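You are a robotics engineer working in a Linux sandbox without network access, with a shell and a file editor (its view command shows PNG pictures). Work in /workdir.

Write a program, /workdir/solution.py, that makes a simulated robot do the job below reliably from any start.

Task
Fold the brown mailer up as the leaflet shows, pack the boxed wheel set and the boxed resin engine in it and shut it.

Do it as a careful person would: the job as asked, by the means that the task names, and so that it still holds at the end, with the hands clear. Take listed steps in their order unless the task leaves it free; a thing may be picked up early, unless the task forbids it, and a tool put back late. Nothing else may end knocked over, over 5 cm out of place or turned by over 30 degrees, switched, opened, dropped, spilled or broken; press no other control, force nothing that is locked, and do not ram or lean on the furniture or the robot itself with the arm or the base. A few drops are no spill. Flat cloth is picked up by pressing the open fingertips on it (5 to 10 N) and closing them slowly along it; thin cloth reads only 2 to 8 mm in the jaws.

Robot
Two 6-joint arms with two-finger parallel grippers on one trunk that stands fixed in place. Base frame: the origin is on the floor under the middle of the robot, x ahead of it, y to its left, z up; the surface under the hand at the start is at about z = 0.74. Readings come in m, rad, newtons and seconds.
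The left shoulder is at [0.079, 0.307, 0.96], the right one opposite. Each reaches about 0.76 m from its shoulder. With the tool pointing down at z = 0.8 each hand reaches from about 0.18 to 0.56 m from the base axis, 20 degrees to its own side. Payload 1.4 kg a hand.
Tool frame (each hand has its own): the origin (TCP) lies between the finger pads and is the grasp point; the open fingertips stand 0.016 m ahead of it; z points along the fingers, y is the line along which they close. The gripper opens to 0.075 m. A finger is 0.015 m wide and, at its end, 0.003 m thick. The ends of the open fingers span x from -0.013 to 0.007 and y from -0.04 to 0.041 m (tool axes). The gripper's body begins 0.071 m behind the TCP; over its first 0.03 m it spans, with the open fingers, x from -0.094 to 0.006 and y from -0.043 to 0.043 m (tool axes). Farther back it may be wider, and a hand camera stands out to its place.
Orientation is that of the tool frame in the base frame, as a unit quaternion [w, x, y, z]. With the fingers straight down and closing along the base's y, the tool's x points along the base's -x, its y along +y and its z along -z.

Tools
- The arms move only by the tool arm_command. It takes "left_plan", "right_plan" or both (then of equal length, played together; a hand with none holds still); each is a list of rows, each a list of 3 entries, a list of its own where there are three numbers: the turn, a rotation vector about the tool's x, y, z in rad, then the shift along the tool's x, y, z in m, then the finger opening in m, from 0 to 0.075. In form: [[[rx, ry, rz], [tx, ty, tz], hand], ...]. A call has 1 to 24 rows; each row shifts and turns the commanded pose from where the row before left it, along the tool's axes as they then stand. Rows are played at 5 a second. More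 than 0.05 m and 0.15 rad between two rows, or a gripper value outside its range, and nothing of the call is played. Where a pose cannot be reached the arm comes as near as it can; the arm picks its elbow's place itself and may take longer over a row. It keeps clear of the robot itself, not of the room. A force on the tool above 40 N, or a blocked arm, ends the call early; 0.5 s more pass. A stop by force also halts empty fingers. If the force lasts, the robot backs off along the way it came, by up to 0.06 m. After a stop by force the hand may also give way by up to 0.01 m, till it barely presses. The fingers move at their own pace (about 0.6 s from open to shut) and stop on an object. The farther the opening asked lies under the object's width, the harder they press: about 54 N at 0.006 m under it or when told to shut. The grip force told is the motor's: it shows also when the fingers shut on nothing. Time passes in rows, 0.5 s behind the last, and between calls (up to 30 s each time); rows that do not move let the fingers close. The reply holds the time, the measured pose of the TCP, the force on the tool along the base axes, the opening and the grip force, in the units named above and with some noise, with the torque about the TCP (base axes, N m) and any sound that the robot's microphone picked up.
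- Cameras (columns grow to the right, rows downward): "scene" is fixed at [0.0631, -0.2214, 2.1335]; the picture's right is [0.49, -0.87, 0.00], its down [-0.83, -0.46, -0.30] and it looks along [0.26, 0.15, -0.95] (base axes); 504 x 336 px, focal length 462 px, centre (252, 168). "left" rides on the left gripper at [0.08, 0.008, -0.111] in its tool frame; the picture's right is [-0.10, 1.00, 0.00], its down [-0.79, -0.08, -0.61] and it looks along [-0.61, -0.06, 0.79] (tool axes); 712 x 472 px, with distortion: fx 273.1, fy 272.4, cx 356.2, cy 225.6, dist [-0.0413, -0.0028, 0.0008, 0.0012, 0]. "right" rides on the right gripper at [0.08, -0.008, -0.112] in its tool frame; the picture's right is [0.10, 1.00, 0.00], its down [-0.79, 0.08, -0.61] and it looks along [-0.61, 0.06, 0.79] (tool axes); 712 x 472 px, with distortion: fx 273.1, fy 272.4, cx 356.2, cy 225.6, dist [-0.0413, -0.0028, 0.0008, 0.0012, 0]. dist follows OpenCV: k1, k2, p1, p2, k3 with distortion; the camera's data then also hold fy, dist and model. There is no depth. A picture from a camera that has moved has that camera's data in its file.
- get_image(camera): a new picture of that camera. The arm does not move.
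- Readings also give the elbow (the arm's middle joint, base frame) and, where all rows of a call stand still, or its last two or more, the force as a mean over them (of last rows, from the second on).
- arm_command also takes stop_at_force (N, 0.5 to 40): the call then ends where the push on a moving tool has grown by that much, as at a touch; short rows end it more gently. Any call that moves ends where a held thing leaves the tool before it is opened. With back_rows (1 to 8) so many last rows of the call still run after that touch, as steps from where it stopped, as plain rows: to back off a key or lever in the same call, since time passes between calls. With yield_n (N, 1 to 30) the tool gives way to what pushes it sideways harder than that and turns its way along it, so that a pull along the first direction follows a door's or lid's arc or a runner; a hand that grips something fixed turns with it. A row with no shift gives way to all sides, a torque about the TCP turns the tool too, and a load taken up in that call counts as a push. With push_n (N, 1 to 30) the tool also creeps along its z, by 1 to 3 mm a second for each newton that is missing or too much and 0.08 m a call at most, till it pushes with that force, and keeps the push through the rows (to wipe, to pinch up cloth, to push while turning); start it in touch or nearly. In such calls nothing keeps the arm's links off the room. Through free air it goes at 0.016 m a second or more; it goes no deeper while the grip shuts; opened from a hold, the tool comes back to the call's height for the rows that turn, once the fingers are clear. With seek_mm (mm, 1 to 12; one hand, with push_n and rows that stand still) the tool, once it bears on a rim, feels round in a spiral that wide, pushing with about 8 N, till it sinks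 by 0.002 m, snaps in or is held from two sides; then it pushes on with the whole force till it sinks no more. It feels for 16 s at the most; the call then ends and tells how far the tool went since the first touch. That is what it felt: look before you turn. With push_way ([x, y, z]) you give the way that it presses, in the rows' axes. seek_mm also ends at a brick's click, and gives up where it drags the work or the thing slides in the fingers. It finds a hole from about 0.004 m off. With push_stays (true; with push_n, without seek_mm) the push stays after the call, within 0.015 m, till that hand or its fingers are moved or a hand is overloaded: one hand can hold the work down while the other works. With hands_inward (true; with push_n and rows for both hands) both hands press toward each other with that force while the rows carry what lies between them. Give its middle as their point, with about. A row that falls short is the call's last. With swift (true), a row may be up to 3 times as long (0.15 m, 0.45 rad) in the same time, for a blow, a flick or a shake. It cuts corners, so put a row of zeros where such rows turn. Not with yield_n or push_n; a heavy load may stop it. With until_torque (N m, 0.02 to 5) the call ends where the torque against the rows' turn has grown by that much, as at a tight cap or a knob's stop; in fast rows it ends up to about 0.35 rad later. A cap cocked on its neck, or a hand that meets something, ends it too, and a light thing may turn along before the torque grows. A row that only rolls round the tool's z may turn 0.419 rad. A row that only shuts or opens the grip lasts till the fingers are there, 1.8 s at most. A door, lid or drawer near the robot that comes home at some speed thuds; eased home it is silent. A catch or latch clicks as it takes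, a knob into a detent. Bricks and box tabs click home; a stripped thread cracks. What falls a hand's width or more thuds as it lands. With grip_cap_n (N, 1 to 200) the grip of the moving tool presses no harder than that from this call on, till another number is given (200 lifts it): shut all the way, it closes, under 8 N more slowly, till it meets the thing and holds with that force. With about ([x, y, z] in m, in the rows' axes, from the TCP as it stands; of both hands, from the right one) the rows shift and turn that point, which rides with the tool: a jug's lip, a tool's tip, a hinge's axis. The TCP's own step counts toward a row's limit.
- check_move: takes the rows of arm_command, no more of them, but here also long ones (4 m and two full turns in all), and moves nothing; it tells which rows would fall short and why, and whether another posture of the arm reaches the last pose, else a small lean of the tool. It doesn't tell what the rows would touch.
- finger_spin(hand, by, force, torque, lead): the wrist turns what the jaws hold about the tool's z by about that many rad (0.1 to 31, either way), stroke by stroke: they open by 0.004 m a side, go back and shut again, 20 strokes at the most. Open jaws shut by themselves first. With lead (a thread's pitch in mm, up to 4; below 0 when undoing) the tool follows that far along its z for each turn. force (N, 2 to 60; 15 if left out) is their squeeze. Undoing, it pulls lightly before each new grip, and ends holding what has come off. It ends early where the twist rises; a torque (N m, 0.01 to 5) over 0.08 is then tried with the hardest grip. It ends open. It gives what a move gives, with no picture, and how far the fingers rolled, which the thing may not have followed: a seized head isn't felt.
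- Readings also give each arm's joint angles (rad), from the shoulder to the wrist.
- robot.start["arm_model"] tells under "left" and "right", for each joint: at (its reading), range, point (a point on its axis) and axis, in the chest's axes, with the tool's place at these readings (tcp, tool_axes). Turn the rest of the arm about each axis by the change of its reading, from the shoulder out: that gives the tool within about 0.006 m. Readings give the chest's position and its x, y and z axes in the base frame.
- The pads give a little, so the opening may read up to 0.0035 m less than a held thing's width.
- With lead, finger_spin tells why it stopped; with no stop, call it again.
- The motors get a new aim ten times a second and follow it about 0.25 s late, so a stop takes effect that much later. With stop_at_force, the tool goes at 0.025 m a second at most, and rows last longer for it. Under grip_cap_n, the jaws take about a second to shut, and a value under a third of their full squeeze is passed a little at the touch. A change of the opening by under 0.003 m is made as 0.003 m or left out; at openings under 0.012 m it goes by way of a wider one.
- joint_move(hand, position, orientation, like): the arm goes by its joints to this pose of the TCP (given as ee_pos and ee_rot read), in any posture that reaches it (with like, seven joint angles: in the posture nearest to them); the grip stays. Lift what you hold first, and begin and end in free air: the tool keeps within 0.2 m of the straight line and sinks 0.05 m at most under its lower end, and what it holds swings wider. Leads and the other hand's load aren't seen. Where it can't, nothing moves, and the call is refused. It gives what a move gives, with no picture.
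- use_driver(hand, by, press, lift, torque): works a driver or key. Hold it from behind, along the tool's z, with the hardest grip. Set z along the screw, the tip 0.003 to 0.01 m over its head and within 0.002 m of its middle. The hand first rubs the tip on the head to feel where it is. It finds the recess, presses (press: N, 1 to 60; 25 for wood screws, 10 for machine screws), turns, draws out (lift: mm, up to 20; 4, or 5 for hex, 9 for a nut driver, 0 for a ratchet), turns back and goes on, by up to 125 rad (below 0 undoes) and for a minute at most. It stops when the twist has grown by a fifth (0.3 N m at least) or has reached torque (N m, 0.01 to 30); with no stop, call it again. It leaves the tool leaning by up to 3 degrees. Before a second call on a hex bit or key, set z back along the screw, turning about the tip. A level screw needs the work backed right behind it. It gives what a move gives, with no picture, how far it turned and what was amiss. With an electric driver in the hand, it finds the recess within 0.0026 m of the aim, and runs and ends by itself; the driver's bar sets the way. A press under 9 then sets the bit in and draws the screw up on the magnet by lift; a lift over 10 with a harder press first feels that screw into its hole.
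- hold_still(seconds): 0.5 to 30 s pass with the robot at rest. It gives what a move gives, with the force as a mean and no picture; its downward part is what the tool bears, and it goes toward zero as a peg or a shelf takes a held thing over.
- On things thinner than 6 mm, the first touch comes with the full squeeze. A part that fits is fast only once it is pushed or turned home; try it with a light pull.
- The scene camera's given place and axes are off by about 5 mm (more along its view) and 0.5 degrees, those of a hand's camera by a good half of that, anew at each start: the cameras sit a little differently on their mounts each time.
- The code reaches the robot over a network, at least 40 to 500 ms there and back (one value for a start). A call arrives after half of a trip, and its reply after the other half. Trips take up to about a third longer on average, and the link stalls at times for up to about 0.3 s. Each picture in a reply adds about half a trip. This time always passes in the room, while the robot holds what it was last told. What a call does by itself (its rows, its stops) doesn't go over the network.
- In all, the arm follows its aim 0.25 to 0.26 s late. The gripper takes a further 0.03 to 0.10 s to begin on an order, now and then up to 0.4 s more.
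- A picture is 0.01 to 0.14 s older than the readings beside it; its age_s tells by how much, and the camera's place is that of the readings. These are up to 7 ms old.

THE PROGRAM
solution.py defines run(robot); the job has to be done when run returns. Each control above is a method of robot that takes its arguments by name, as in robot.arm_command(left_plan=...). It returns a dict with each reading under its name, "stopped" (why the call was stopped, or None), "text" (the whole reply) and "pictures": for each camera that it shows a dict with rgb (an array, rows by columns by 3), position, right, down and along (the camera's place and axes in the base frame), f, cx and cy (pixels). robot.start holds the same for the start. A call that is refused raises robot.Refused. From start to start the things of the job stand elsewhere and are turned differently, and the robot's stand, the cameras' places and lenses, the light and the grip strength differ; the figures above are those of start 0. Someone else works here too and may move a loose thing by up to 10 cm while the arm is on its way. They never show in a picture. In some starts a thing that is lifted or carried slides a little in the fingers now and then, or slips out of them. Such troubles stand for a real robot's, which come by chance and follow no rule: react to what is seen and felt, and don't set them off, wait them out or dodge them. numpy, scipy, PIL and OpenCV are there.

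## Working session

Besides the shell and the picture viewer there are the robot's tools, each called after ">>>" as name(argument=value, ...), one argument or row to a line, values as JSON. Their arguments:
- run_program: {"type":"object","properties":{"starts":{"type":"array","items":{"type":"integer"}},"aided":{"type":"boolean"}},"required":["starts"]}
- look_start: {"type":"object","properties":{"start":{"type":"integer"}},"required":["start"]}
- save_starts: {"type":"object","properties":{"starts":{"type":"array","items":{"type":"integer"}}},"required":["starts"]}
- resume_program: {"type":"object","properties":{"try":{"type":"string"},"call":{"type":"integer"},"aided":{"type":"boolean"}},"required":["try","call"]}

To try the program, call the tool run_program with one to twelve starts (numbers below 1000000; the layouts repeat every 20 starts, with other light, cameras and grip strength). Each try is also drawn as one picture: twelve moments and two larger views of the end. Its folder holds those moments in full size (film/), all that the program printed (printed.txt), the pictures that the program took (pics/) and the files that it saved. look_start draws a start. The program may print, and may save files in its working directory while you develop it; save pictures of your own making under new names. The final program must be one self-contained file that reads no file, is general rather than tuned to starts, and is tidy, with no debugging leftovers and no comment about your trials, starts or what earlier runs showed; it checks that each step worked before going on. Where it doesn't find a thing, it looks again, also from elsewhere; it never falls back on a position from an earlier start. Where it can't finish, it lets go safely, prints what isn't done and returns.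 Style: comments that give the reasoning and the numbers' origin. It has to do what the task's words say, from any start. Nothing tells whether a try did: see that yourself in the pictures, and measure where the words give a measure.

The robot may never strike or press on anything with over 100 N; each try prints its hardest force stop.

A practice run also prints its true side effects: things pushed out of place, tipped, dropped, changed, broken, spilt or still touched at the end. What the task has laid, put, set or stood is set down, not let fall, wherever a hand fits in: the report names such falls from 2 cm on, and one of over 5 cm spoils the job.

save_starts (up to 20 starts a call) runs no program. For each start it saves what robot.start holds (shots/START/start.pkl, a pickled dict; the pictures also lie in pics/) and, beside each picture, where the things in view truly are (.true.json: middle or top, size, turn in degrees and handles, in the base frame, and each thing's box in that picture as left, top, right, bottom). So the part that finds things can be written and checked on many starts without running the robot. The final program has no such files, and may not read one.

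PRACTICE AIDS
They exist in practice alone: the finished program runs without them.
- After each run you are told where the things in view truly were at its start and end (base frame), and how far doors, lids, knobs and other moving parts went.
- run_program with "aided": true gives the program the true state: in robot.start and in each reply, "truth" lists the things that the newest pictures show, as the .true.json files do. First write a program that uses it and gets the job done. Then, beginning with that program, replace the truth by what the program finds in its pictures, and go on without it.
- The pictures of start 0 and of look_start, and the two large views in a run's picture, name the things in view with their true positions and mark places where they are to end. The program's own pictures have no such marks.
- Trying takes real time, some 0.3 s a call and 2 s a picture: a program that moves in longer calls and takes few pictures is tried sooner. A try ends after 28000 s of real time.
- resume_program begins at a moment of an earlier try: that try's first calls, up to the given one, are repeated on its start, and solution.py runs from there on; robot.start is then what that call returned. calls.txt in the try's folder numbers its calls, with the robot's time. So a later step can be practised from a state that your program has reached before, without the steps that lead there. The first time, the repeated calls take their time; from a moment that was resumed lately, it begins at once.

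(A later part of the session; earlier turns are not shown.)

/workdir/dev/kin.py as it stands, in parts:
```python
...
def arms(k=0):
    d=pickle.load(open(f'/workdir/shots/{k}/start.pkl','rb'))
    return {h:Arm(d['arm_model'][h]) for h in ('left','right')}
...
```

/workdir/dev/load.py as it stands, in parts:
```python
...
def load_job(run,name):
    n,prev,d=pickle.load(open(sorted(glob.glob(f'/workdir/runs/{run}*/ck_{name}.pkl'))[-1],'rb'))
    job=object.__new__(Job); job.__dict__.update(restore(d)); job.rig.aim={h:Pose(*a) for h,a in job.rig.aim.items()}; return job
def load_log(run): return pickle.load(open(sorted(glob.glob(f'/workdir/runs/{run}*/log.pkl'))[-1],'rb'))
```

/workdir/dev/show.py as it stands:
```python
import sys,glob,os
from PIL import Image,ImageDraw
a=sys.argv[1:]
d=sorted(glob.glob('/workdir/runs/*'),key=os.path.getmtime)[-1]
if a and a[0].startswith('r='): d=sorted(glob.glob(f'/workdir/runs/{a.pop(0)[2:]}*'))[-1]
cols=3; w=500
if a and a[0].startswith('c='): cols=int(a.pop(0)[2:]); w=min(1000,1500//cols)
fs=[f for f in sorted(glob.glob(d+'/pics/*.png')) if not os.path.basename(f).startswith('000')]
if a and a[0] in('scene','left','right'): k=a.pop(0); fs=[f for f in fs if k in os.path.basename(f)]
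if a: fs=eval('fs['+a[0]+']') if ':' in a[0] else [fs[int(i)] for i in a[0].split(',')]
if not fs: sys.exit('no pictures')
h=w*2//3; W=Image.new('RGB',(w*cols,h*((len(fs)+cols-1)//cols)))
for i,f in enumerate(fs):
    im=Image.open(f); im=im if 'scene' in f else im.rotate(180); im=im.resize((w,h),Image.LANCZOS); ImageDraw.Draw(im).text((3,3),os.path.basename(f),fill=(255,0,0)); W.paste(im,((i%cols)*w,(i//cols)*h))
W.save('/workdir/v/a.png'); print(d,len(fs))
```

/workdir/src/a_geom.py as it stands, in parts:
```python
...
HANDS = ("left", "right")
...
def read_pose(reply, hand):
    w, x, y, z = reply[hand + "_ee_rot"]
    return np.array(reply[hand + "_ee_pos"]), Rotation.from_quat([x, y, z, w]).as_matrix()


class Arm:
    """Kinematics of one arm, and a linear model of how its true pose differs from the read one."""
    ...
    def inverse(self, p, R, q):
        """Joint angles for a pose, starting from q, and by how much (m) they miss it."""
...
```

```bash
cd /workdir; cp dev/x1.py dev/x_tuck.py; python3 dev/show.py r=087 c=2 left; cat src/b_vision.py
```

```text
/workdir/runs/087_start16 4
# --------------------------------------------------------------------------- pictures

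class View:
    """A picture with its camera; `q` and `tool` are the readings of the arm that carries it."""

    def __init__(self, name, picture, q=None, tool=None):
        self.name, self.q, self.tool = name, q, tool
        self.rgb = np.asarray(picture["rgb"])
        self.focal = np.array([picture["f"], picture.get("fy", picture["f"])])
        self.centre = np.array([picture["cx"], picture["cy"]]) - 0.5
        self.dist = np.asarray(picture.get("dist", np.zeros(5)), float)
        axes = np.array([picture["right"], picture["down"], picture["along"]]).T
        self.told = np.array(picture["position"], float), turn(rotvec(axes))
        self.eye, self.axes = self.told
        colour = self.rgb.astype(np.float32)
        self.log = np.log((colour[..., 0] + colour[..., 1]) / 2 + 8)
        # Card and wood are warm in colour. The robot's grey parts and the leaflet are not.
        soft = cv2.GaussianBlur(colour, (0, 0), 1.0)
        foreign = ((soft[..., 0] < 60) | (soft[..., 0] - soft[..., 2] < 26)).astype(np.uint8)
        foreign = cv2.morphologyEx(foreign, cv2.MORPH_OPEN, np.ones((5, 5), np.uint8))
        self.usable = 1 - cv2.dilate(foreign, np.ones((7, 7), np.uint8))

    def correct(self, twist):
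        """Put the camera at its told pose, shifted and turned by twist."""
        self.eye, self.axes = self.told[0] + twist[:3], turn(twist[3:]) @ self.told[1]

    def project(self, points):
        """Pixels of points; those out of the lens's field go far off the picture."""
        c = (points - self.eye) @ self.axes
        xy = c[..., :2] / np.maximum(c[..., 2:], 1e-3)
        x, y, r2 = xy[..., 0], xy[..., 1], dot(xy, xy)
        k1, k2, p1, p2, k3 = self.dist
        gain = 1 + r2 * (k1 + r2 * (k2 + r2 * k3))
        bent = np.stack([x * gain + 2 * p1 * x * y + p2 * (r2 + 2 * x * x),
                         y * gain + p1 * (r2 + 2 * y * y) + 2 * p2 * x * y], -1)
        return np.where(((r2 < 4) & (c[..., 2] > 0.01))[..., None], bent * self.focal + self.centre, -1000.0)

    @staticmethod
    def sample(image, pixels, how=cv2.INTER_LINEAR):
        grid = pixels.astype(np.float32).reshape(pixels.shape[0], -1, 2)
        return cv2.remap(image, grid, None, how).reshape(pixels.shape[:-1] + image.shape[2:])

    def evidence(self, mailer, reach):
        """How much the picture looks like an edge at up to `reach` pixels across each visible mark."""
        k, at, normal, face = mailer.marks(self.eye)
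        sight = unit(self.eye - at)
        crease = MARK_CREASE[k]
        cut_shows = (dot(sight, normal) > 0.12) & ~crease
        at = at + face * (np.sign(dot(sight, face)) * ~cut_shows * CARD / 2 * MM)[:, None]
        pixel = self.project(at)
        along = unit(self.project(at + np.cross(face, normal) * MM) - pixel)
        across = along[:, ::-1] * [-1, 1]
        across *= np.sign(dot(self.project(at + normal * MM) - pixel, across))[:, None]
        offsets = np.arange(-reach - 6, reach + 6.1, 0.5)
        line = pixel[:, None] + offsets[:, None] * across[:, None]
        profile = np.mean([self.sample(self.log, line + i * along[:, None]) for i in (-1.5, -0.5, 0.5, 1.5)], 0)
        usable = self.sample(self.usable, line, cv2.INTER_NEAREST)
        usable = cv2.erode(usable, np.ones((1, 9), np.uint8))
        # Flat on the table, a far edge is a step to the brighter wood, a near edge a thin dark
        # line (the cut face) and a crease a wide, faint one.
        step = gaussian_filter1d(profile, 1.6, order=1) * 6
        thin = gaussian_filter1d(profile, 2.2, order=2) * 14
        wide = gaussian_filter1d(profile, 4.0, order=2) * 60
        strength = np.where(crease[:, None], wide, np.where(cut_shows[:, None], thin, step))
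        strength = np.tanh(np.maximum(strength, 0) / 0.15) * usable
        return k, at, pixel, across, offsets[12:-12], strength[:, 12:-12], usable[:, len(offsets) // 2] > 0

    def slopes(self, mailer, k, at, pixel, across):
        """Pixels that each mark moves across its edge with the camera's twist and the mailer's state."""
        g = np.stack([dot(self.project(at + e * 1e-4) - pixel, across) for e in np.eye(3)], 1) / 1e-4
        g[np.abs(g).max(1) > 1e5] = 0
        return np.hstack([-g, -np.cross(at - self.eye, g), dot(mailer.motion(k, at), g[:, None])])


def fit(view, mailer, mean, cov, start=None, widths=(8, 5, 3, 2, 1.4, 1.2)):
    """Fit [camera twist, change of the mailer's state], with a Gaussian prior, to the picture's edges.

    Returns the values, the picture's information on them and, for each mark, how well it found
    an edge (nan where it is hidden)."""
    z = (mean if start is None else start).copy()
    for width in widths:
        view.correct(z[:6])
        shape = mailer.moved(z[6:])
        k, at, pixel, across, offsets, strength, usable = view.evidence(shape, int(2.5 * width) + 1)
        J = view.slopes(shape, k, at, pixel, across)
        before, after = np.roll(strength, 1, 1), np.roll(strength, -1, 1)
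        peaks = ((strength >= before) & (strength > after)) * strength ** 2
        places = offsets + np.clip((before - after) / 4 / np.minimum(before + after - 2 * strength, -1e-9), -0.25, 0.25)
        z0 = z
        for _ in range(5):
            pull = peaks * np.exp(-0.5 * ((places - (J @ (z - z0))[:, None]) / width) ** 2)
            total = pull.sum(1)
            found = total / (total + 0.1)
            # Neighbouring marks err alike, so about ten of them count as one measurement.
            weighted = J.T * found / (10 * width ** 2)
            info = weighted @ J
            target = weighted @ ((pull * places).sum(1) / (total + 1e-9) + J @ (z0 - mean))
            z = mean + cov @ np.linalg.solve(info @ cov + np.eye(len(z)), target)
    view.correct(z[:6])
    support = np.full(len(MARK_PANEL), np.nan)
    support[k[usable]] = found[usable]
    return z, info, support


def search_blank(view):
    """The likeliest (x, y, yaw) of the flat blank, by matching edge directions on the table's plane."""
    cell = 0.003
    xs, ys = np.arange(-0.1, 0.9, cell), np.arange(-0.65, 0.65, cell)
    plane = np.stack(np.broadcast_arrays(xs[:, None], ys, TABLE + CARD * MM), -1)
    pixels = view.project(plane)
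    flat = cv2.GaussianBlur(view.sample(cv2.GaussianBlur(view.log, (0, 0), 0.7), pixels), (0, 0), 0.8)
    usable = cv2.erode(view.sample(view.usable, pixels, cv2.INTER_NEAREST), np.ones((7, 7), np.uint8))
    gx, gy = np.gradient(flat)
    slope = gx + 1j * gy
    # Doubling the angle makes both signs of an edge alike; the wide mean takes out the wood's grain.
    field = slope ** 2 / (np.abs(slope) ** 2 + 0.015 ** 2) * usable
    field = np.dstack([field.real, field.imag]).astype(np.float32)
    field = (cv2.GaussianBlur(field, (0, 0), 1.2) - cv2.GaussianBlur(field, (0, 0), 6)) * usable[..., None]
    spectrum = np.fft.fft2(field[..., 0] + 1j * field[..., 1], (360, 450))
    best = (-np.inf,)
    for yaw in np.radians(np.arange(-60, 61, 2.5)):
        R = turn([0, 0, yaw])
        cells = np.round(MARK_AT @ R.T / cell).astype(int)
        pattern = np.zeros(spectrum.shape, complex)
        pattern[cells[:, 0], cells[:, 1]] = (MARK_NORMAL @ R.T @ [1, 1j, 0]) ** 2
        match = np.fft.ifft2(spectrum * np.conj(np.fft.fft2(pattern))).real[:len(xs), :len(ys)]
        i, j = np.unravel_index(match.argmax(), match.shape)
        best = max(best, (match[i, j], xs[i], ys[j], yaw))
    return best


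def find_fingertip(view, expected):
    """The pixel of a dark fingertip before a bright ground near `expected`, or None."""
    u, v = np.round(expected).astype(int) - 24
    zoom = 4
    patch = cv2.resize(view.rgb[v:v + 48, u:u + 48, 0].astype(np.float32), None, fx=zoom, fy=zoom)
    dark, ground = np.percentile(patch, 3), np.median(patch[:20 * zoom])
    _, labels, stats, _ = cv2.connectedComponentsWithStats((patch < (dark + ground) / 2).astype(np.uint8))
    if ground < 2 * dark or len(stats) < 2:
        return None
    rows, columns = np.nonzero(labels == 1 + stats[1:, cv2.CC_STAT_AREA].argmax())
    top = rows < rows.min() + 3 * zoom
    # The top three rows of a clean tip are four to seven pixels wide.
    if rows.min() == 0 or not 9 < top.sum() / zoom ** 2 < 24 or (rows < rows.min() + 10 * zoom).sum() > 130 * zoom ** 2:
        return None
    return np.array([u, v - 1.7]) + (np.array([columns[top].mean(), rows[top].mean()]) + 0.5) / zoom - 0.5


class Calibration:
    """A Kalman filter over the arms' errors, the cameras' mounts and the flat blank's place."""

    ARM = {"left": slice(0, 15), "right": slice(15, 30)}
    MOUNT = {"left": slice(30, 36), "right": slice(36, 42), "scene": slice(42, 48)}
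    PLACE = slice(48, 51)
    PLAY = np.radians([0.2, 0.15, 0.15, 0.25, 0.25, 0.35])   # backlash, anew in each picture
    FINGERTIPS = np.array([[0.005, -0.0398, 0.0165], [0.005, 0.0398, 0.0165]])

    def __init__(self, arms):
        self.arms = arms
        mount = np.r_[[0.003] * 3, [0.005] * 3]
        self.x = np.zeros(51)
        self.cov = np.diag(np.r_[Arm.SPREAD, Arm.SPREAD, mount, mount, 2.5 * mount, 0.03, 0.03, 0.08] ** 2)

    def basis(self, view):
        """The camera's twist for each entry of the state, and the covariance of the rest of it."""
        A, play = np.zeros((6, 51)), np.zeros((6, 6))
        if view.name == "scene":
            A[:, self.MOUNT["scene"]] = np.eye(6)
        else:
            arm = self.arms[view.name]
            A[:, self.ARM[view.name]] = arm.error_basis(view.q, view.told[0])
            A[:, self.MOUNT[view.name]] = np.kron(np.eye(2), view.tool[1])
            play = arm.jacobian(view.q, view.told[0]) * self.PLAY
        return A, play @ play.T

    def error(self, hand, q):
        """Shift and turn from the read pose of a hand to its true one."""
        p, R, _, _ = self.arms[hand].forward(q)
        lever = R @ CAMERA       # the model was fitted at the camera
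        twist = self.arms[hand].error_basis(q, p + lever) @ self.x[self.ARM[hand]]
        return twist[:3] + lever - turn(twist[3:]) @ lever, turn(twist[3:])

    def learn_mount(self, view):
        """Where the open fingertips show in the picture tells how the camera sits on the hand."""
        p, R = view.tool
        tips = p + self.FINGERTIPS @ R.T

        def pixels(mount):
            view.correct(np.kron(np.eye(2), R) @ mount)
            return view.project(tips).ravel()

        expected = pixels(np.zeros(6))
        seen = [find_fingertip(view, e) for e in expected.reshape(2, 2)]
        if any(s is None for s in seen):
            return False
        H = np.zeros((4, 51))
        H[:, self.MOUNT[view.name]] = np.array([pixels(e * 1e-3) - expected for e in np.eye(6)]).T / 1e-3
        surprise = np.ravel(seen) - expected - H @ self.x
        S = H @ self.cov @ H.T + 0.4 ** 2 * np.eye(4)
        if surprise @ np.linalg.solve(S, surprise) > 25:
            return False
        gain = self.cov @ H.T @ np.linalg.inv(S)
        self.x, self.cov = self.x + gain @ surprise, self.cov - gain @ S @ gain.T
        return True

    def match(self, view, blank):
        """Fit the flat blank from several first guesses. Returns the marks' support and the new x, cov."""
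        camera, play = self.basis(view)
        A = np.zeros((6 + len(blank.state), 51))
        A[:6], A[6:9, self.PLACE] = camera, np.eye(3)
        mean, cov = A @ self.x, A @ self.cov @ A.T
        cov[:6, :6] += play
        results = [fit(view, blank, mean, cov, start) for start in first_guesses(view, blank, mean, cov)]
        z, info, support = max(results, key=lambda result: np.nansum(result[2]))
        A, cov, info = A[:9], cov[:9, :9], info[:9, :9]
        gain = self.cov @ A.T @ np.linalg.inv(cov)
        shrink = cov - np.linalg.inv(np.linalg.inv(cov) + info)
        return support, self.x + gain @ (z - mean)[:9], self.cov - gain @ shrink @ gain.T


def first_guesses(view, mailer, mean, cov, count=3):
    """The prior's mean, and those of many draws from the prior that put the most marks on edges."""
    view.correct(mean[:6])
    shape = mailer.moved(mean[6:])
    reach = 60
    k, at, pixel, across, _, strength, _ = view.evidence(shape, reach)
    J = view.slopes(shape, k, at, pixel, across)
    values, vectors = np.linalg.eigh(cov)
    root = vectors * np.sqrt(np.maximum(values, 0))
    random = np.random.default_rng(0)
    draws = random.standard_normal((3000, len(mean)))
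    for blur, jitter in ((4, 0.3), (3, 0.15), (2, 0.08), (1.5, 0)):
        soft = gaussian_filter1d(strength, 2 * blur) - gaussian_filter1d(strength, 8 * blur)
        soft[:, [0, -1]] = 0
        cells = np.clip(2 * (draws @ (J @ root).T + reach) + 0.5, 0, 4 * reach).astype(int)
        draws = draws[np.argsort(-soft[np.arange(len(k)), cells].sum(1))[:40]]
        if jitter:
            draws = np.repeat(draws, 50, 0) + jitter * random.standard_normal((2000, len(mean)))
    return [mean] + [mean + root @ d for d in draws[:count * 8:8]]
```

View /workdir/v/a.png

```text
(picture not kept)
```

```bash
cd /workdir; cat dev/load.py dev/dbg.py dev/show.py; cat > dev/d1.py <<'EOF'
import json,glob
for s in range(20):
    T={}
    for f in glob.glob(f'/workdir/shots/{s}/**/*.true.json',recursive=True):
        d=json.load(open(f)); d=d if isinstance(d,list) else d.get('things',d)
        for t in d: T[t['name']]=t
    o=f'{s:2d}'
    for n in T:
        if n.startswith('brown mailer '): continue
        c=T[n].get('centre') or T[n].get('top'); o+=' %s(%d,%d,%s)'%(n.split()[-1][:5],c[0]*1000,c[1]*1000,round(T[n].get('yaw',0)))
    print(o)
EOF
python3 dev/d1.py; cat dev/layouts2.py
```

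```text
import glob,pickle,sys
exec(''.join(open(f).read() for f in sorted(glob.glob('/workdir/src/*.py'))))
STATE=''
exec(open('/workdir/dev/harness.py').read()); exec(open('/workdir/dev/dbg.py').read())
def load_job(run,name):
    n,prev,d=pickle.load(open(sorted(glob.glob(f'/workdir/runs/{run}*/ck_{name}.pkl'))[-1],'rb'))
    job=object.__new__(Job); job.__dict__.update(restore(d)); job.rig.aim={h:Pose(*a) for h,a in job.rig.aim.items()}; return job
def load_log(run): return pickle.load(open(sorted(glob.glob(f'/workdir/runs/{run}*/log.pkl'))[-1],'rb'))
def draw(view,mailer,support=None,zoom=1):
    im=cv2.resize(view.rgb,None,fx=zoom,fy=zoom,interpolation=cv2.INTER_CUBIC)
    k,at,pixel,*_=view.evidence(mailer,1)
    for i,p in zip(k,pixel):
        s=1 if support is None else support[i]
        col=(0,0,255) if np.isnan(s) else (0,255,0) if s>0.5 else (255,0,0)
        cv2.circle(im,(int((p[0]+.5)*zoom),int((p[1]+.5)*zoom)),1,col,-1)
    return im if view.name=='scene' else im[::-1,::-1].copy()
def sheet(ims,path,cols=3,size=(600,400)):
    ims=[cv2.resize(i,size,interpolation=cv2.INTER_AREA) for i in ims]
    while len(ims)%cols: ims.append(np.zeros_like(ims[0]))
    cv2.imwrite(path,np.vstack([np.hstack(ims[i:i+cols]) for i in range(0,len(ims),cols)])[...,::-1])
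import pickle,time,sys,glob
np.set_printoptions(precision=2,suppress=True,linewidth=200)
import sys,glob,os
from PIL import Image,ImageDraw
a=sys.argv[1:]
d=sorted(glob.glob('/workdir/runs/*'),key=os.path.getmtime)[-1]
if a and a[0].startswith('r='): d=sorted(glob.glob(f'/workdir/runs/{a.pop(0)[2:]}*'))[-1]
cols=3; w=500
if a and a[0].startswith('c='): cols=int(a.pop(0)[2:]); w=min(1000,1500//cols)
fs=[f for f in sorted(glob.glob(d+'/pics/*.png')) if not os.path.basename(f).startswith('000')]
if a and a[0] in('scene','left','right'): k=a.pop(0); fs=[f for f in fs if k in os.path.basename(f)]
if a: fs=eval('fs['+a[0]+']') if ':' in a[0] else [fs[int(i)] for i in a[0].split(',')]
if not fs: sys.exit('no pictures')
h=w*2//3; W=Image.new('RGB',(w*cols,h*((len(fs)+cols-1)//cols)))
for i,f in enumerate(fs):
    im=Image.open(f); im=im if 'scene' in f else im.rotate(180); im=im.resize((w,h),Image.LANCZOS); ImageDraw.Draw(im).text((3,3),os.path.basename(f),fill=(255,0,0)); W.paste(im,((i%cols)*w,(i//cols)*h))
W.save('/workdir/v/a.png'); print(d,len(fs))
 0 maile(381,-106,-63) set(546,172,159) engin(514,-368,169) t-shi(563,557,-91)
 1 maile(407,-7,-82) set(630,296,58) engin(651,-251,-89) t-shi(663,707,-91)
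 2 maile(264,-11,-114) set(441,213,124) engin(524,-290,24)
 3 maile(384,-44,-118) set(580,222,-167) engin(573,-329,27)
 4 maile(276,-104,-72) set(413,161,-80) engin(447,-366,-110)
 5 maile(344,-164,-91) set(575,110,26) engin(493,-431,103) t-shi(563,557,-91)
 6 maile(309,83,-71) set(522,329,-111) engin(491,-198,-38)
 7 maile(302,84,-103) set(571,209,-21) engin(510,-314,-120)
 8 maile(254,-43,-76) set(387,225,115) engin(441,-203,-78) t-shi(463,707,-91)
 9 maile(282,94,-76) set(381,300,38) engin(423,-276,128)
10 maile(276,-22,-89) set(388,240,-169) engin(477,-295,-16)
11 maile(315,56,-100) set(482,266,-141) engin(568,-283,60)
12 maile(316,52,-81) set(509,297,158) engin(502,-194,-144)
13 maile(336,39,-87) set(502,267,129) engin(510,-259,-137) t-shi(563,707,-91)
14 maile(253,-26,-116) set(446,226,-135) engin(469,-280,-44)
15 maile(307,154,-110) set(502,341,119) engin(457,-259,113)
16 maile(390,-45,-90) set(571,189,-130) engin(573,-282,-49) t-shi(563,657,-91)
17 maile(312,10,-78) set(518,260,20) engin(520,-241,-103) t-shi(513,657,-91)
18 maile(283,50,-65) set(396,325,-56) engin(437,-251,-59)
19 maile(299,-94,-103) set(475,149,132) engin(440,-417,96) t-shi(513,557,-91)
exec(open('/workdir/dev/load.py').read())
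import json
ims=[]
for k in map(int,sys.argv[1:]):
    d=pickle.load(open(f'shots/{k}/start.pkl','rb'))
    cell=0.002; xs=np.arange(0.85,0.05,-cell); ys=np.arange(0.5,-0.5,-cell)
    plane=np.stack(np.broadcast_arrays(xs[:,None],ys,TABLE),-1)
    v=View('scene',d['pictures']['scene']); im=v.sample(v.rgb,v.project(plane)).copy()
    for x in np.arange(0.1,0.85,0.1):
        for y in np.arange(-0.4,0.45,0.1): cv2.circle(im,(round((0.5-y)/cell),round((0.85-x)/cell)),3 if abs(x-0.6)<.01 else 1,(255,0,0),-1)
    cv2.putText(im,str(k),(5,20),0,0.7,(255,0,255),2); ims.append(im)
sheet(ims,'v/a.png',3,(500,400))
```

```bash
cd /workdir; ls runs/040_start16 runs/041_start16; for r in 035 036 039 040 041; do echo == $r; cat runs/${r}_start16/log.txt 2>/dev/null | grep -v '^[0-9]* *[LR] [^A-EG-Z=]*$' | cut -c1-150 | head -50; done | wc; cat dev/fric.py
```

```text
runs/040_start16:
calls.txt
ck_ears.pkl
ck_end.pkl
ck_front.pkl
film
film.png
log.pkl
log.txt
printed.txt
solution.py

runs/041_start16:
calls.txt
ck_back.pkl
ck_end.pkl
film
film.png
log.pkl
log.txt
pics
printed.txt
solution.py
    168    1133   10256
import pickle,glob,numpy as np,cv2
np.set_printoptions(precision=2,suppress=True)
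fs=sorted(glob.glob('/workdir/runs/*/fric.pkl'))[-2:]; im=np.full((4*190,6*240,3),255,np.uint8); row=0
for f in fs:
    o=pickle.load(open(f,'rb'))
    for h in('left','right'):
        q0,q,c,qi,e,step,rest=[np.array(x) for x in zip(*[r[h] for r in o])]
        lag=np.degrees(c-qi); mv=np.degrees(c-q0); print(f[14:25],h,'rms mm',np.sqrt((e**2).mean(0))*1000,'fk',np.degrees(np.abs(q-qi).max()).round(2))
        for j in range(6):
            cx,cy=j*240+120,row*190+95; cv2.line(im,(cx-110,cy),(cx+110,cy),(180,180,180)); cv2.line(im,(cx,cy-80),(cx,cy+80),(180,180,180))
            for x,y,s,r in zip(mv[:,j],lag[:,j],step,rest): cv2.circle(im,(int(cx+np.clip(x,-7,7)*15),int(cy-np.clip(y,-1.1,1.1)*80)),3,{0.005:(255,0,0),0.01:(0,160,0),0.02:(0,0,255)}[s],-1 if r else 1)
        row+=1
cv2.imwrite('/workdir/v/a.png',im)
```

```bash
cd /workdir; for r in 035 036 039 040 041 067 071 075; do echo == $r; sed -n '/^STATE=/,$p' runs/${r}_start16/solution.py | tail -n +4 | cut -c1-260; done
```

```text
== 035
    spy.verbose=True
    for h in HANDS:
        sync(job,spy)
        job.crease(h,(82,79),(0,1),pointing(0,27),63,48)
        job.glide(**{h:job.park(h)}); ckpt(job,h)
== 036
    spy.verbose=True
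    h='left'
    sync(job,spy)
    g=('back ear',(82,118),edgewise(-102,-1))
    job.take(h,*g)
    job.bend(h,*g,[dict(back=30,back_ear=62)])
    job.bend(h,*g,[dict(back=62,back_ear=62)])
    job.bend(h,*g,[dict(back=27,back_ear=60)],2)
    job.leave(h); ckpt(job,'b1')
    sync(job,spy)
    job.press('right',(0,175),pointing(-90,10),15)
    g=('back ear',(91,129),edgewise(-124,-1))
    job.take(h,*g,24)
    for B,e in((55,55),(80,25),(90,0),(115,-4),(136,-10),(90,0),(85,60),(85,112),(80,62)):
        job.bend(h,*g,[dict(back=B,back_ear=e)])
    job.leave(h); job.lift('right'); job.glide(**{k:job.park(k) for k in HANDS}); rig.look('scene')
== 039
    spy.verbose=True
    for h in HANDS:
        sync(job,spy)
        job.crease(h,(-3,158),(0,1),pointing(0,20),68,48,strokes=2)
        job.glide(**{h:job.park(h)})
    ckpt(job,'hook')
    sync(job,spy); h='right'
    job.crease(h,(-49,55),(-1,0),pointing(-90,28),71,48,last=46); job.mailer['front']=82
    job.glide(**{h:job.park(h)}); ckpt(job,'front')
    for h in HANDS:
        sync(job,spy); o=OTHER[h]
        job.press(o,(0,150),pointing(-90,30),15)
        job.mailer[h+' front ear']=18
        g=('front ear',(-93,113),edgewise(-10,-1))
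        job.take(h,*g,50)
        job.bend(h,*g,[dict(front=86,front_ear=40),dict(front_ear=116)],rest=15)
        job.bend(h,*g,[dict(front_ear=75)],2)
        job.leave(h,opening=0.04); job.lift(o); job.glide(**{k:job.park(k) for k in HANDS})
    ckpt(job,'ears')
== 040
    spy.verbose=True
    h='right'; w=71
    for k in range(6):
        sync(job,spy)
        w=job.tip_up(h,(-45 if k else -49,55),(-1,0),pointing(-90,28),w)
        if w<25: break
    job.mailer['front']=82
    job.glide(**{h:job.park(h)}); ckpt(job,'front')
    for h in HANDS:
        sync(job,spy); o=OTHER[h]
        job.press(o,(0,150),pointing(-90,30),15)
        job.mailer[h+' front ear']=18
        g=('front ear',(-93,113),edgewise(-10,-1))
        job.take(h,*g,50)
        job.bend(h,*g,[dict(front=86,front_ear=40),dict(front_ear=116)],rest=15)
        job.bend(h,*g,[dict(front_ear=75)],2)
        job.leave(h,opening=0.04); job.lift(o); job.glide(**{k:job.park(k) for k in HANDS})
    ckpt(job,'ears')
== 041
    spy.verbose=True
    spy.prev.update(M=(347,-57,1,1,0),B=22); sync(job,spy); job.mailer['back']=22
    h='left'
    job.press('right',(0,185),pointing(-90,38),15); sync(job,spy)
    g=('back ear',(91,129),edgewise(-123,-1))
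    job.take(h,*g,26)
    job.bend(h,*g,[dict(back=55,back_ear=55),dict(back=80,back_ear=25),dict(back=90,back_ear=0),dict(back=115,back_ear=-4),dict(back=140,back_ear=-10)],8,rest=25)
    job.bend(h,*g,[dict(back=90,back_ear=0),dict(back=86,back_ear=60),dict(back_ear=116)],rest=15)
    job.bend(h,*g,[dict(back_ear=66)],2)
    job.leave(h,0.005,0.024); job.lift('right'); job.glide(**{k:job.park(k) for k in HANDS})
    ckpt(job,'back'); sync(job,spy)
    h='right'
    job.press('left',(-12,150),pointing(-90,35),15,60); sync(job,spy)
    g=('back ear',(91,127),edgewise(-120,-1)); job.mailer['right back ear']=20
    job.take(h,*g,52)
    job.bend(h,*g,[dict(back=86,back_ear=60),dict(back_ear=116)],rest=15)
    job.bend(h,*g,[dict(back_ear=66)],2)
    job.leave(h,0.005,0.024); job.lift('left'); job.glide(**{k:job.park(k) for k in HANDS})
    rig.look('scene')
== 067
    spy.verbose=True; sync(job,spy)
    job.drag('left',(0.40,0,0),-8,21); sync(job,spy)
    for h in('right','left'):
        o=OTHER[h]
        job.glide(**{k:job.park(k) for k in HANDS})
        job.anchor(o); sync(job,spy)
        job.raise_side(h)
        if h=='right': job.lift(o,by=0.12)
    ckpt(job,'raised'); sync(job,spy)
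    P=job.pinching(h,52,2,18); out=job.mailer.axes[:,1]*SIDE[h]
    job.glide(**{h:[P._replace(p=P.p+0.05*out+[0,0,0.05]),P._replace(p=P.p+0.03*out)]})
    for a in((52,2,18),(72,4,35,1),(88,6,55,2),(89,8,70,2.5),(90,8,82,3)):
        rig.move(step=0.01,**{h:job.pinching(h,*a)})
    ckpt(job,'up')
    for a in((90,10,100,3),(90,13,115,3),(90,20,128,3),(90,35,130,3),(90,55,123,2)):
        rig.move(step=0.006,**{h:job.pinching(h,*a)})
    rig.move(step=0.004,rest=5,**{h:job.pinching(h,90,55,123)._replace(opening=0)})
    rig.look(h)
== 071
    sync(job,spy)
    job.lift('right',by=0.14); job.glide(right=job.park('right')); job.anchor('left',62)
    h='right'; P=job.meet_side(h); spy.verbose=True
    rig.move(step=0.012,rest=12,**{h:[P]+[job.pinching(h,*a) for a in((70,3,28),(95,4,32,1),(112,4,32,2),(123,4,32,2.5))]})
    job.quit_side(h); spy.verbose=False; job.lift('left',by=0.14); job.glide(left=job.park('left')); job.mailer=job.mailer.folded(h,outer=62,front_ear=80,back_ear=80,front=63,back=58); sync(job,spy); ckpt(job,'over')
    for h in HANDS:
        o=OTHER[h]
        job.glide(**{o:at(o,(-12,120,170),pointing(0,21),30)}); job.anchor(o,57 if h=='left' else 40); sync(job,spy); LOG(spy.prev)
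        P=job.meet_side(h); spy.verbose=True
        rig.move(step=0.01,**{h:[P]+[job.pinching(h,*a) for a in((75,4,32),(87,6,45))]})
        rig.move(step=0.008,rest=2,**{h:[job.pinching(h,*a) for a in((87,8,65),(87,9,80))]})
        job.mailer=job.mailer.folded(h,outer=90,top=10,inner=70)
        if h=='left':
            job.lift(o,by=0.12); sync(job,spy); spy.verbose=False
            job.erect(o,'front'); LOG(spy.prev); job.leave(o,0.03,0.026); sync(job,spy)
            job.erect(o,'back'); sync(job,spy); spy.verbose=True; LOG(spy.prev)
        job.mailer=job.mailer.folded(h,outer=90,top=57,inner=123,front=88,back=88); sync(job,spy)
        ckpt(job,h+'up')
        for a in((90,10,102),(90,13,116),(90,20,128),(90,35,130)):
            rig.move(step=0.006,**{h:job.pinching(h,*a)})
            if h=='right' and a[1]==20: job.lift(o,by=0.12); job.glide(**{o:job.park(o)})
        rig.move(step=0.004,rest=3,**{h:at(h,(-5,88,42),rot('x',-12)@pointing(0,24),0,0,(0,0,-3))})
        if h=='left':
            job.leave(o,0.02,0.026)
        rig.move(step=0.004,rest=5,**{h:at(h,(-5,90,42),pointing(0,24),0,0,(0,0,-3))})
        sync(job,spy); ckpt(job,h+'pinched')
        if rig.pose(h).opening>0.012: return
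        job.seat(h); job.glide(**{k:job.park(k) for k in HANDS}); sync(job,spy); ckpt(job,h); spy.verbose=False
        if spy.prev[h[0]+'t']<80 and spy.log: break
    rig.look('scene')
== 075
    sync(job,spy); job.glide(right=job.park('right'))
    h='right'
    job.roll(h,False); ckpt(job,h+'pinched'); LOG(spy.prev); spy.verbose=True
    if rig.pose(h).opening>0.012: return
    job.seat(h); sync(job,spy); ckpt(job,h)
    P=lambda z,f=0:{k:at(k,(-10,86,z),toward(18,5,180),2,0,(0,0,-f)) for k in HANDS}
    for k in HANDS[::-1]:
        job.glide(**{OTHER[k]:job.park(OTHER[k])})
        job.glide(**{k:[P(130)[k],P(82)[k]]}); rig.move(step=0.004,rest=6,**{k:[P(66)[k],P(65,25)[k]]}); job.lift(k)
    job.glide(**{k:job.park(k) for k in HANDS}); sync(job,spy); ckpt(job,'box')
    rig.look('scene')
```

```bash
cd /workdir; python3 dev/fric.py
```

```text
031_start16 left rms mm [1.23 0.99 1.82] fk 0.3
031_start16 right rms mm [1.36 1.14 1.83] fk 0.19
031_start3/ left rms mm [1.   0.97 1.83] fk 0.23
031_start3/ right rms mm [0.96 1.01 1.81] fk 0.18
```

View /workdir/v/a.png

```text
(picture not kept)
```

```bash
cd /workdir; cat > dev/d1.py <<'EOF'
exec(open('/workdir/dev/load.py').read())
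job=load_job('085','wings'); arms=job.rig.arms
im=np.full((2*260,6*250,3),255,np.uint8)
for run in ('011','035','036','039','040','041','067','071','073','075','077','085','087'):
    last={}
    for e in load_log(run):
        if 'cmd' not in e: continue
        for row,h in enumerate(HANDS):
            q=np.array(e['r'][h+'_joint angles'])[Arm.JOINTS]; p,R=read_pose(e['r'],h); qi=arms[h].inverse(p,R,q)[0]; c=arms[h].inverse(*e['cmd'][h],qi)[0]
            if h in last and p[2]>0.80 and np.abs(c-last[h]).max()>0.1 and e['r'][h+'_grasp_force']<3 or h in last and p[2]>0.92 and np.abs(c-last[h]).max()>0.1:
                for j in range(6):
                    cx,cy=j*250+10,row*260+130; cv2.line(im,(cx,cy),(cx+230,cy),(180,180,180)); cv2.line(im,(cx,cy-100),(cx,cy+100),(180,180,180))
                    cv2.circle(im,(int(cx+e['r']['time']*0.23),int(cy-np.clip(np.degrees(c-qi)[j],-1.2,1.2)*100)),2,(255,0,0) if c[j]>last[h][j] else (0,0,255),-1)
            last[h]=c
cv2.imwrite('/workdir/v/a.png',im)
EOF
python3 dev/d1.py
```

```text
(no output)
```

View /workdir/v/a.png

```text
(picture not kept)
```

```bash
cd /workdir; grep -h -o "{.*}" runs/*/log.txt | grep -v "^{'M'\|^{'[a-zA-Z]*': [-0-9(T]" | sed 's/[0-9]\+/N/g' | sort | uniq -c | sort -rn | head -12 | cut -c1-420
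```

```text
     13 {'stops so far': 'N, the hardest at N N'}
      4 {'right hand out of reach, approached as far as the arm can': "row N (row N: the arm would meet the robot's body; short by N.N m and N.N rad)"}
      4 {'left hand out of reach, approached as far as the arm can': 'row N (row N: the arm would meet the other arm; short by N.N m and N.N rad)'}
      4 {'heard': 'click, click'}
      3 {self.reading['stopped'] or 'out of reach'}
      3 {'stopped': 'stopped in row N (right hand): the force on the tool passed its limit at N N (the readings are from after the stop); the commanded pose is now the measured one'}
      3 {'stopped': 'stopped in row N (left hand): the held thing left the tool; the commanded pose is now the measured one'}
      3 {'stopped': 'stopped in row N (left hand): the arm was blocked; the commanded pose is now the measured one'}
      2 {hand: [self.at(hand, (*'), ('move', 'self.play({h: rows + rows[-N:] * rest for h, rows in poses.i'), ('play', 'raise Trouble(f"a move ended early: {stop}
      2 {hand: [pose(-N, N, N, z) for z in (N, N)]}
      2 {h:job.pinching(h,*a)})'), ('move', 'self.play({h: rows + rows[-N:] * rest for h, rows in poses.i'), ('play', 'raise Trouble(f"a move ended early: {stop}
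      2 {'stopped': 'stopped in row N (right hand): the held thing left the tool; the commanded pose is now the measured one'}
```

```bash
cd /workdir; grep -h "out of reach, appr" runs/*/log.txt | grep -v Trouble | cut -c1-260; python3 - <<'EOF'
import pickle,glob
n=0
for f in sorted(glob.glob('/workdir/runs/*/log.pkl')):
    try: L=pickle.load(open(f,'rb'))
    except Exception: continue
    for e in L:
        if isinstance(e,dict) and any('out of reach' in k or 'joints allow' in k for k in e.get('r',{})):
            t=[l for l in e['r']['text'].split('\n') if not l.startswith(('left_','right_','chest','time','truth'))]
            if n<40 and n%8==0: print(f[14:25],str(t)[:420])
            n+=1
EOF
```

```text
82  r tip[-3.4,-228.3,-1.6] err[-3.1,-19.6,2.8] F[-1,-3,4] g0 M=(314,75,1,8,0) {'right hand out of reach, approached as far as the arm can': 'row 8 (row 8: the arm would meet the other arm; short by 0.004 m and 0.0 rad)', 'stops so far': '1, the hardest at 40 
35  r tip[-87.9,-35.8,87.0] err[20.7,-1.6,62.7] F[2,1,1] g50  {'right hand out of reach, approached as far as the arm can': "row 16 (row 16: the arm would meet the robot's body; short by 0.007 m and 0.0 rad)"}
47  R -41,-3,3|-41,72,3 F-0,0,4 g75.0/0  {'right hand out of reach, approached as far as the arm can': "row 5 (row 5: the arm would meet the robot's body; short by 0.011 m and 0.035 rad)"}
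253  L -24,87,67 F0.3,-0.5,-13.5  {'left hand out of reach, approached as far as the arm can': 'row 2 (row 2: the arm would meet the other arm; short by 0.006 m and 0.017 rad)'}
204  R -11,13,-0 F0.3,-1.7,-17.6  {'right hand out of reach, approached as far as the arm can': "row 8 (row 8: the arm would meet the robot's body; short by 0.004 m and 0.017 rad)"}
227  L 8,72,66|8,84,67 F2.4,7.5,-8.8 g12/1 M=(388,-15,0,-1,0) lt=10 li=101 lo=93 lfe=97 lbe=97 {'left hand out of reach, approached as far as the arm can': 'row 5 (row 5: the arm would meet the other arm; short by 0.001 m and 0.052 rad)'}
234  L 1,81,44|1,95,51 F0.5,3.2,-2.2 g16/56 M=(388,-21,3,0,1) lt=56 li=123 rbe=90 {'left hand out of reach, approached as far as the arm can': 'row 7 (row 7: the arm would meet the other arm; short by 0.001 m and 0.052 rad)'}
273  L -11,25,20|-11,55,21 F-13.0,7.6,49.0 g30/0  {'left hand out of reach, approached as far as the arm can': 'row 6 (row 6: the arm would meet the other arm; short by 0.019 m and 0.0 rad)'}
307  R -59,68,47 F-0.3,0.2,-9.2 g2/57  {'right hand out of reach, approached as far as the arm can': "row 2 (row 2: the arm would meet the robot's body; short by 0.017 m and 0.052 rad)"}
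004_start16 ["right joints allow a turn about the tool's z of: [2.443, -1.745]"]
004_start16 ["right joints allow a turn about the tool's z of: [3.142, -1.047]"]
004_start16 ["right joints allow a turn about the tool's z of: [2.443, -1.745]"]
004_start16 ["left joints allow a turn about the tool's z of: [1.047, -3.142]"]
004_start16 ["left joints allow a turn about the tool's z of: [2.618, -1.571]"]
```

```bash
cd /workdir; python3 - <<'EOF'
import pickle,glob
n=0
for f in sorted(glob.glob('/workdir/runs/*/log.pkl')):
    try: L=pickle.load(open(f,'rb'))
    except Exception: continue
    for i,e in enumerate(L):
        if isinstance(e,dict) and any('out of reach' in k for k in e.get('r',{})):
            t=[l for l in e['r']['text'].split('\n') if not l.startswith(('left_','right_','chest','time','truth')) and 'joints allow' not in l]
            print(f[14:25],round(e['r']['time']-L[i-1]['r'].get('time',0),1),str(t)[60:330])
EOF
```

```text
008_start12 2.3  row 8 (row 8: the arm would meet the other arm; short by 0.004 m and 0.0 rad)', 'stops so far: 1, the hardest at 40 N']
010_start12 3.9  row 16 (row 16: the arm would meet the robot's body; short by 0.007 m and 0.0 rad)"]
027_start16 1.7  row 5 (row 5: the arm would meet the robot's body; short by 0.011 m and 0.035 rad)"]
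062_start16 1.0 row 2 (row 2: the arm would meet the other arm; short by 0.006 m and 0.017 rad)']
066_start16 2.2  row 8 (row 8: the arm would meet the robot's body; short by 0.004 m and 0.017 rad)"]
067_start16 2.1 row 5 (row 5: the arm would meet the other arm; short by 0.001 m and 0.052 rad)', 'the left forearm leant on something, up to 14 N']
068_start16 2.0 row 7 (row 7: the arm would meet the other arm; short by 0.001 m and 0.052 rad)', 'the left forearm leant on something, up to 5 N']
073_start16 1.9 row 6 (row 6: the arm would meet the other arm; short by 0.019 m and 0.0 rad)']
076_start16 1.0  row 2 (row 2: the arm would meet the robot's body; short by 0.017 m and 0.052 rad)"]
```

```bash
cd /workdir; cat > solution.py <<'EOF'
def run(robot):
    def go(rows):
        r=robot.arm_command(right_plan=[[[0,0,0],list(t),0.075] for t in rows])
        print(r['time'],r['right_ee_pos'],[v for k,v in r.items() if 'reach' in k])
    go([(0,0.03,0.02)]*8)
    go([(0.045,0,0)]*10); go([(0,0,0)]*2); go([(-0.03,0,0)]*3)
    go([(-0.045,0,0)]*14); go([(0,0,0)]*2); go([(0.03,0,0)]*3)
    go([(-0.045,0,0)]*4+[(0.045,0,0)]*4); go([(0,0,0)]*2)
    raise SystemExit
EOF
```

```text
(no output)
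```

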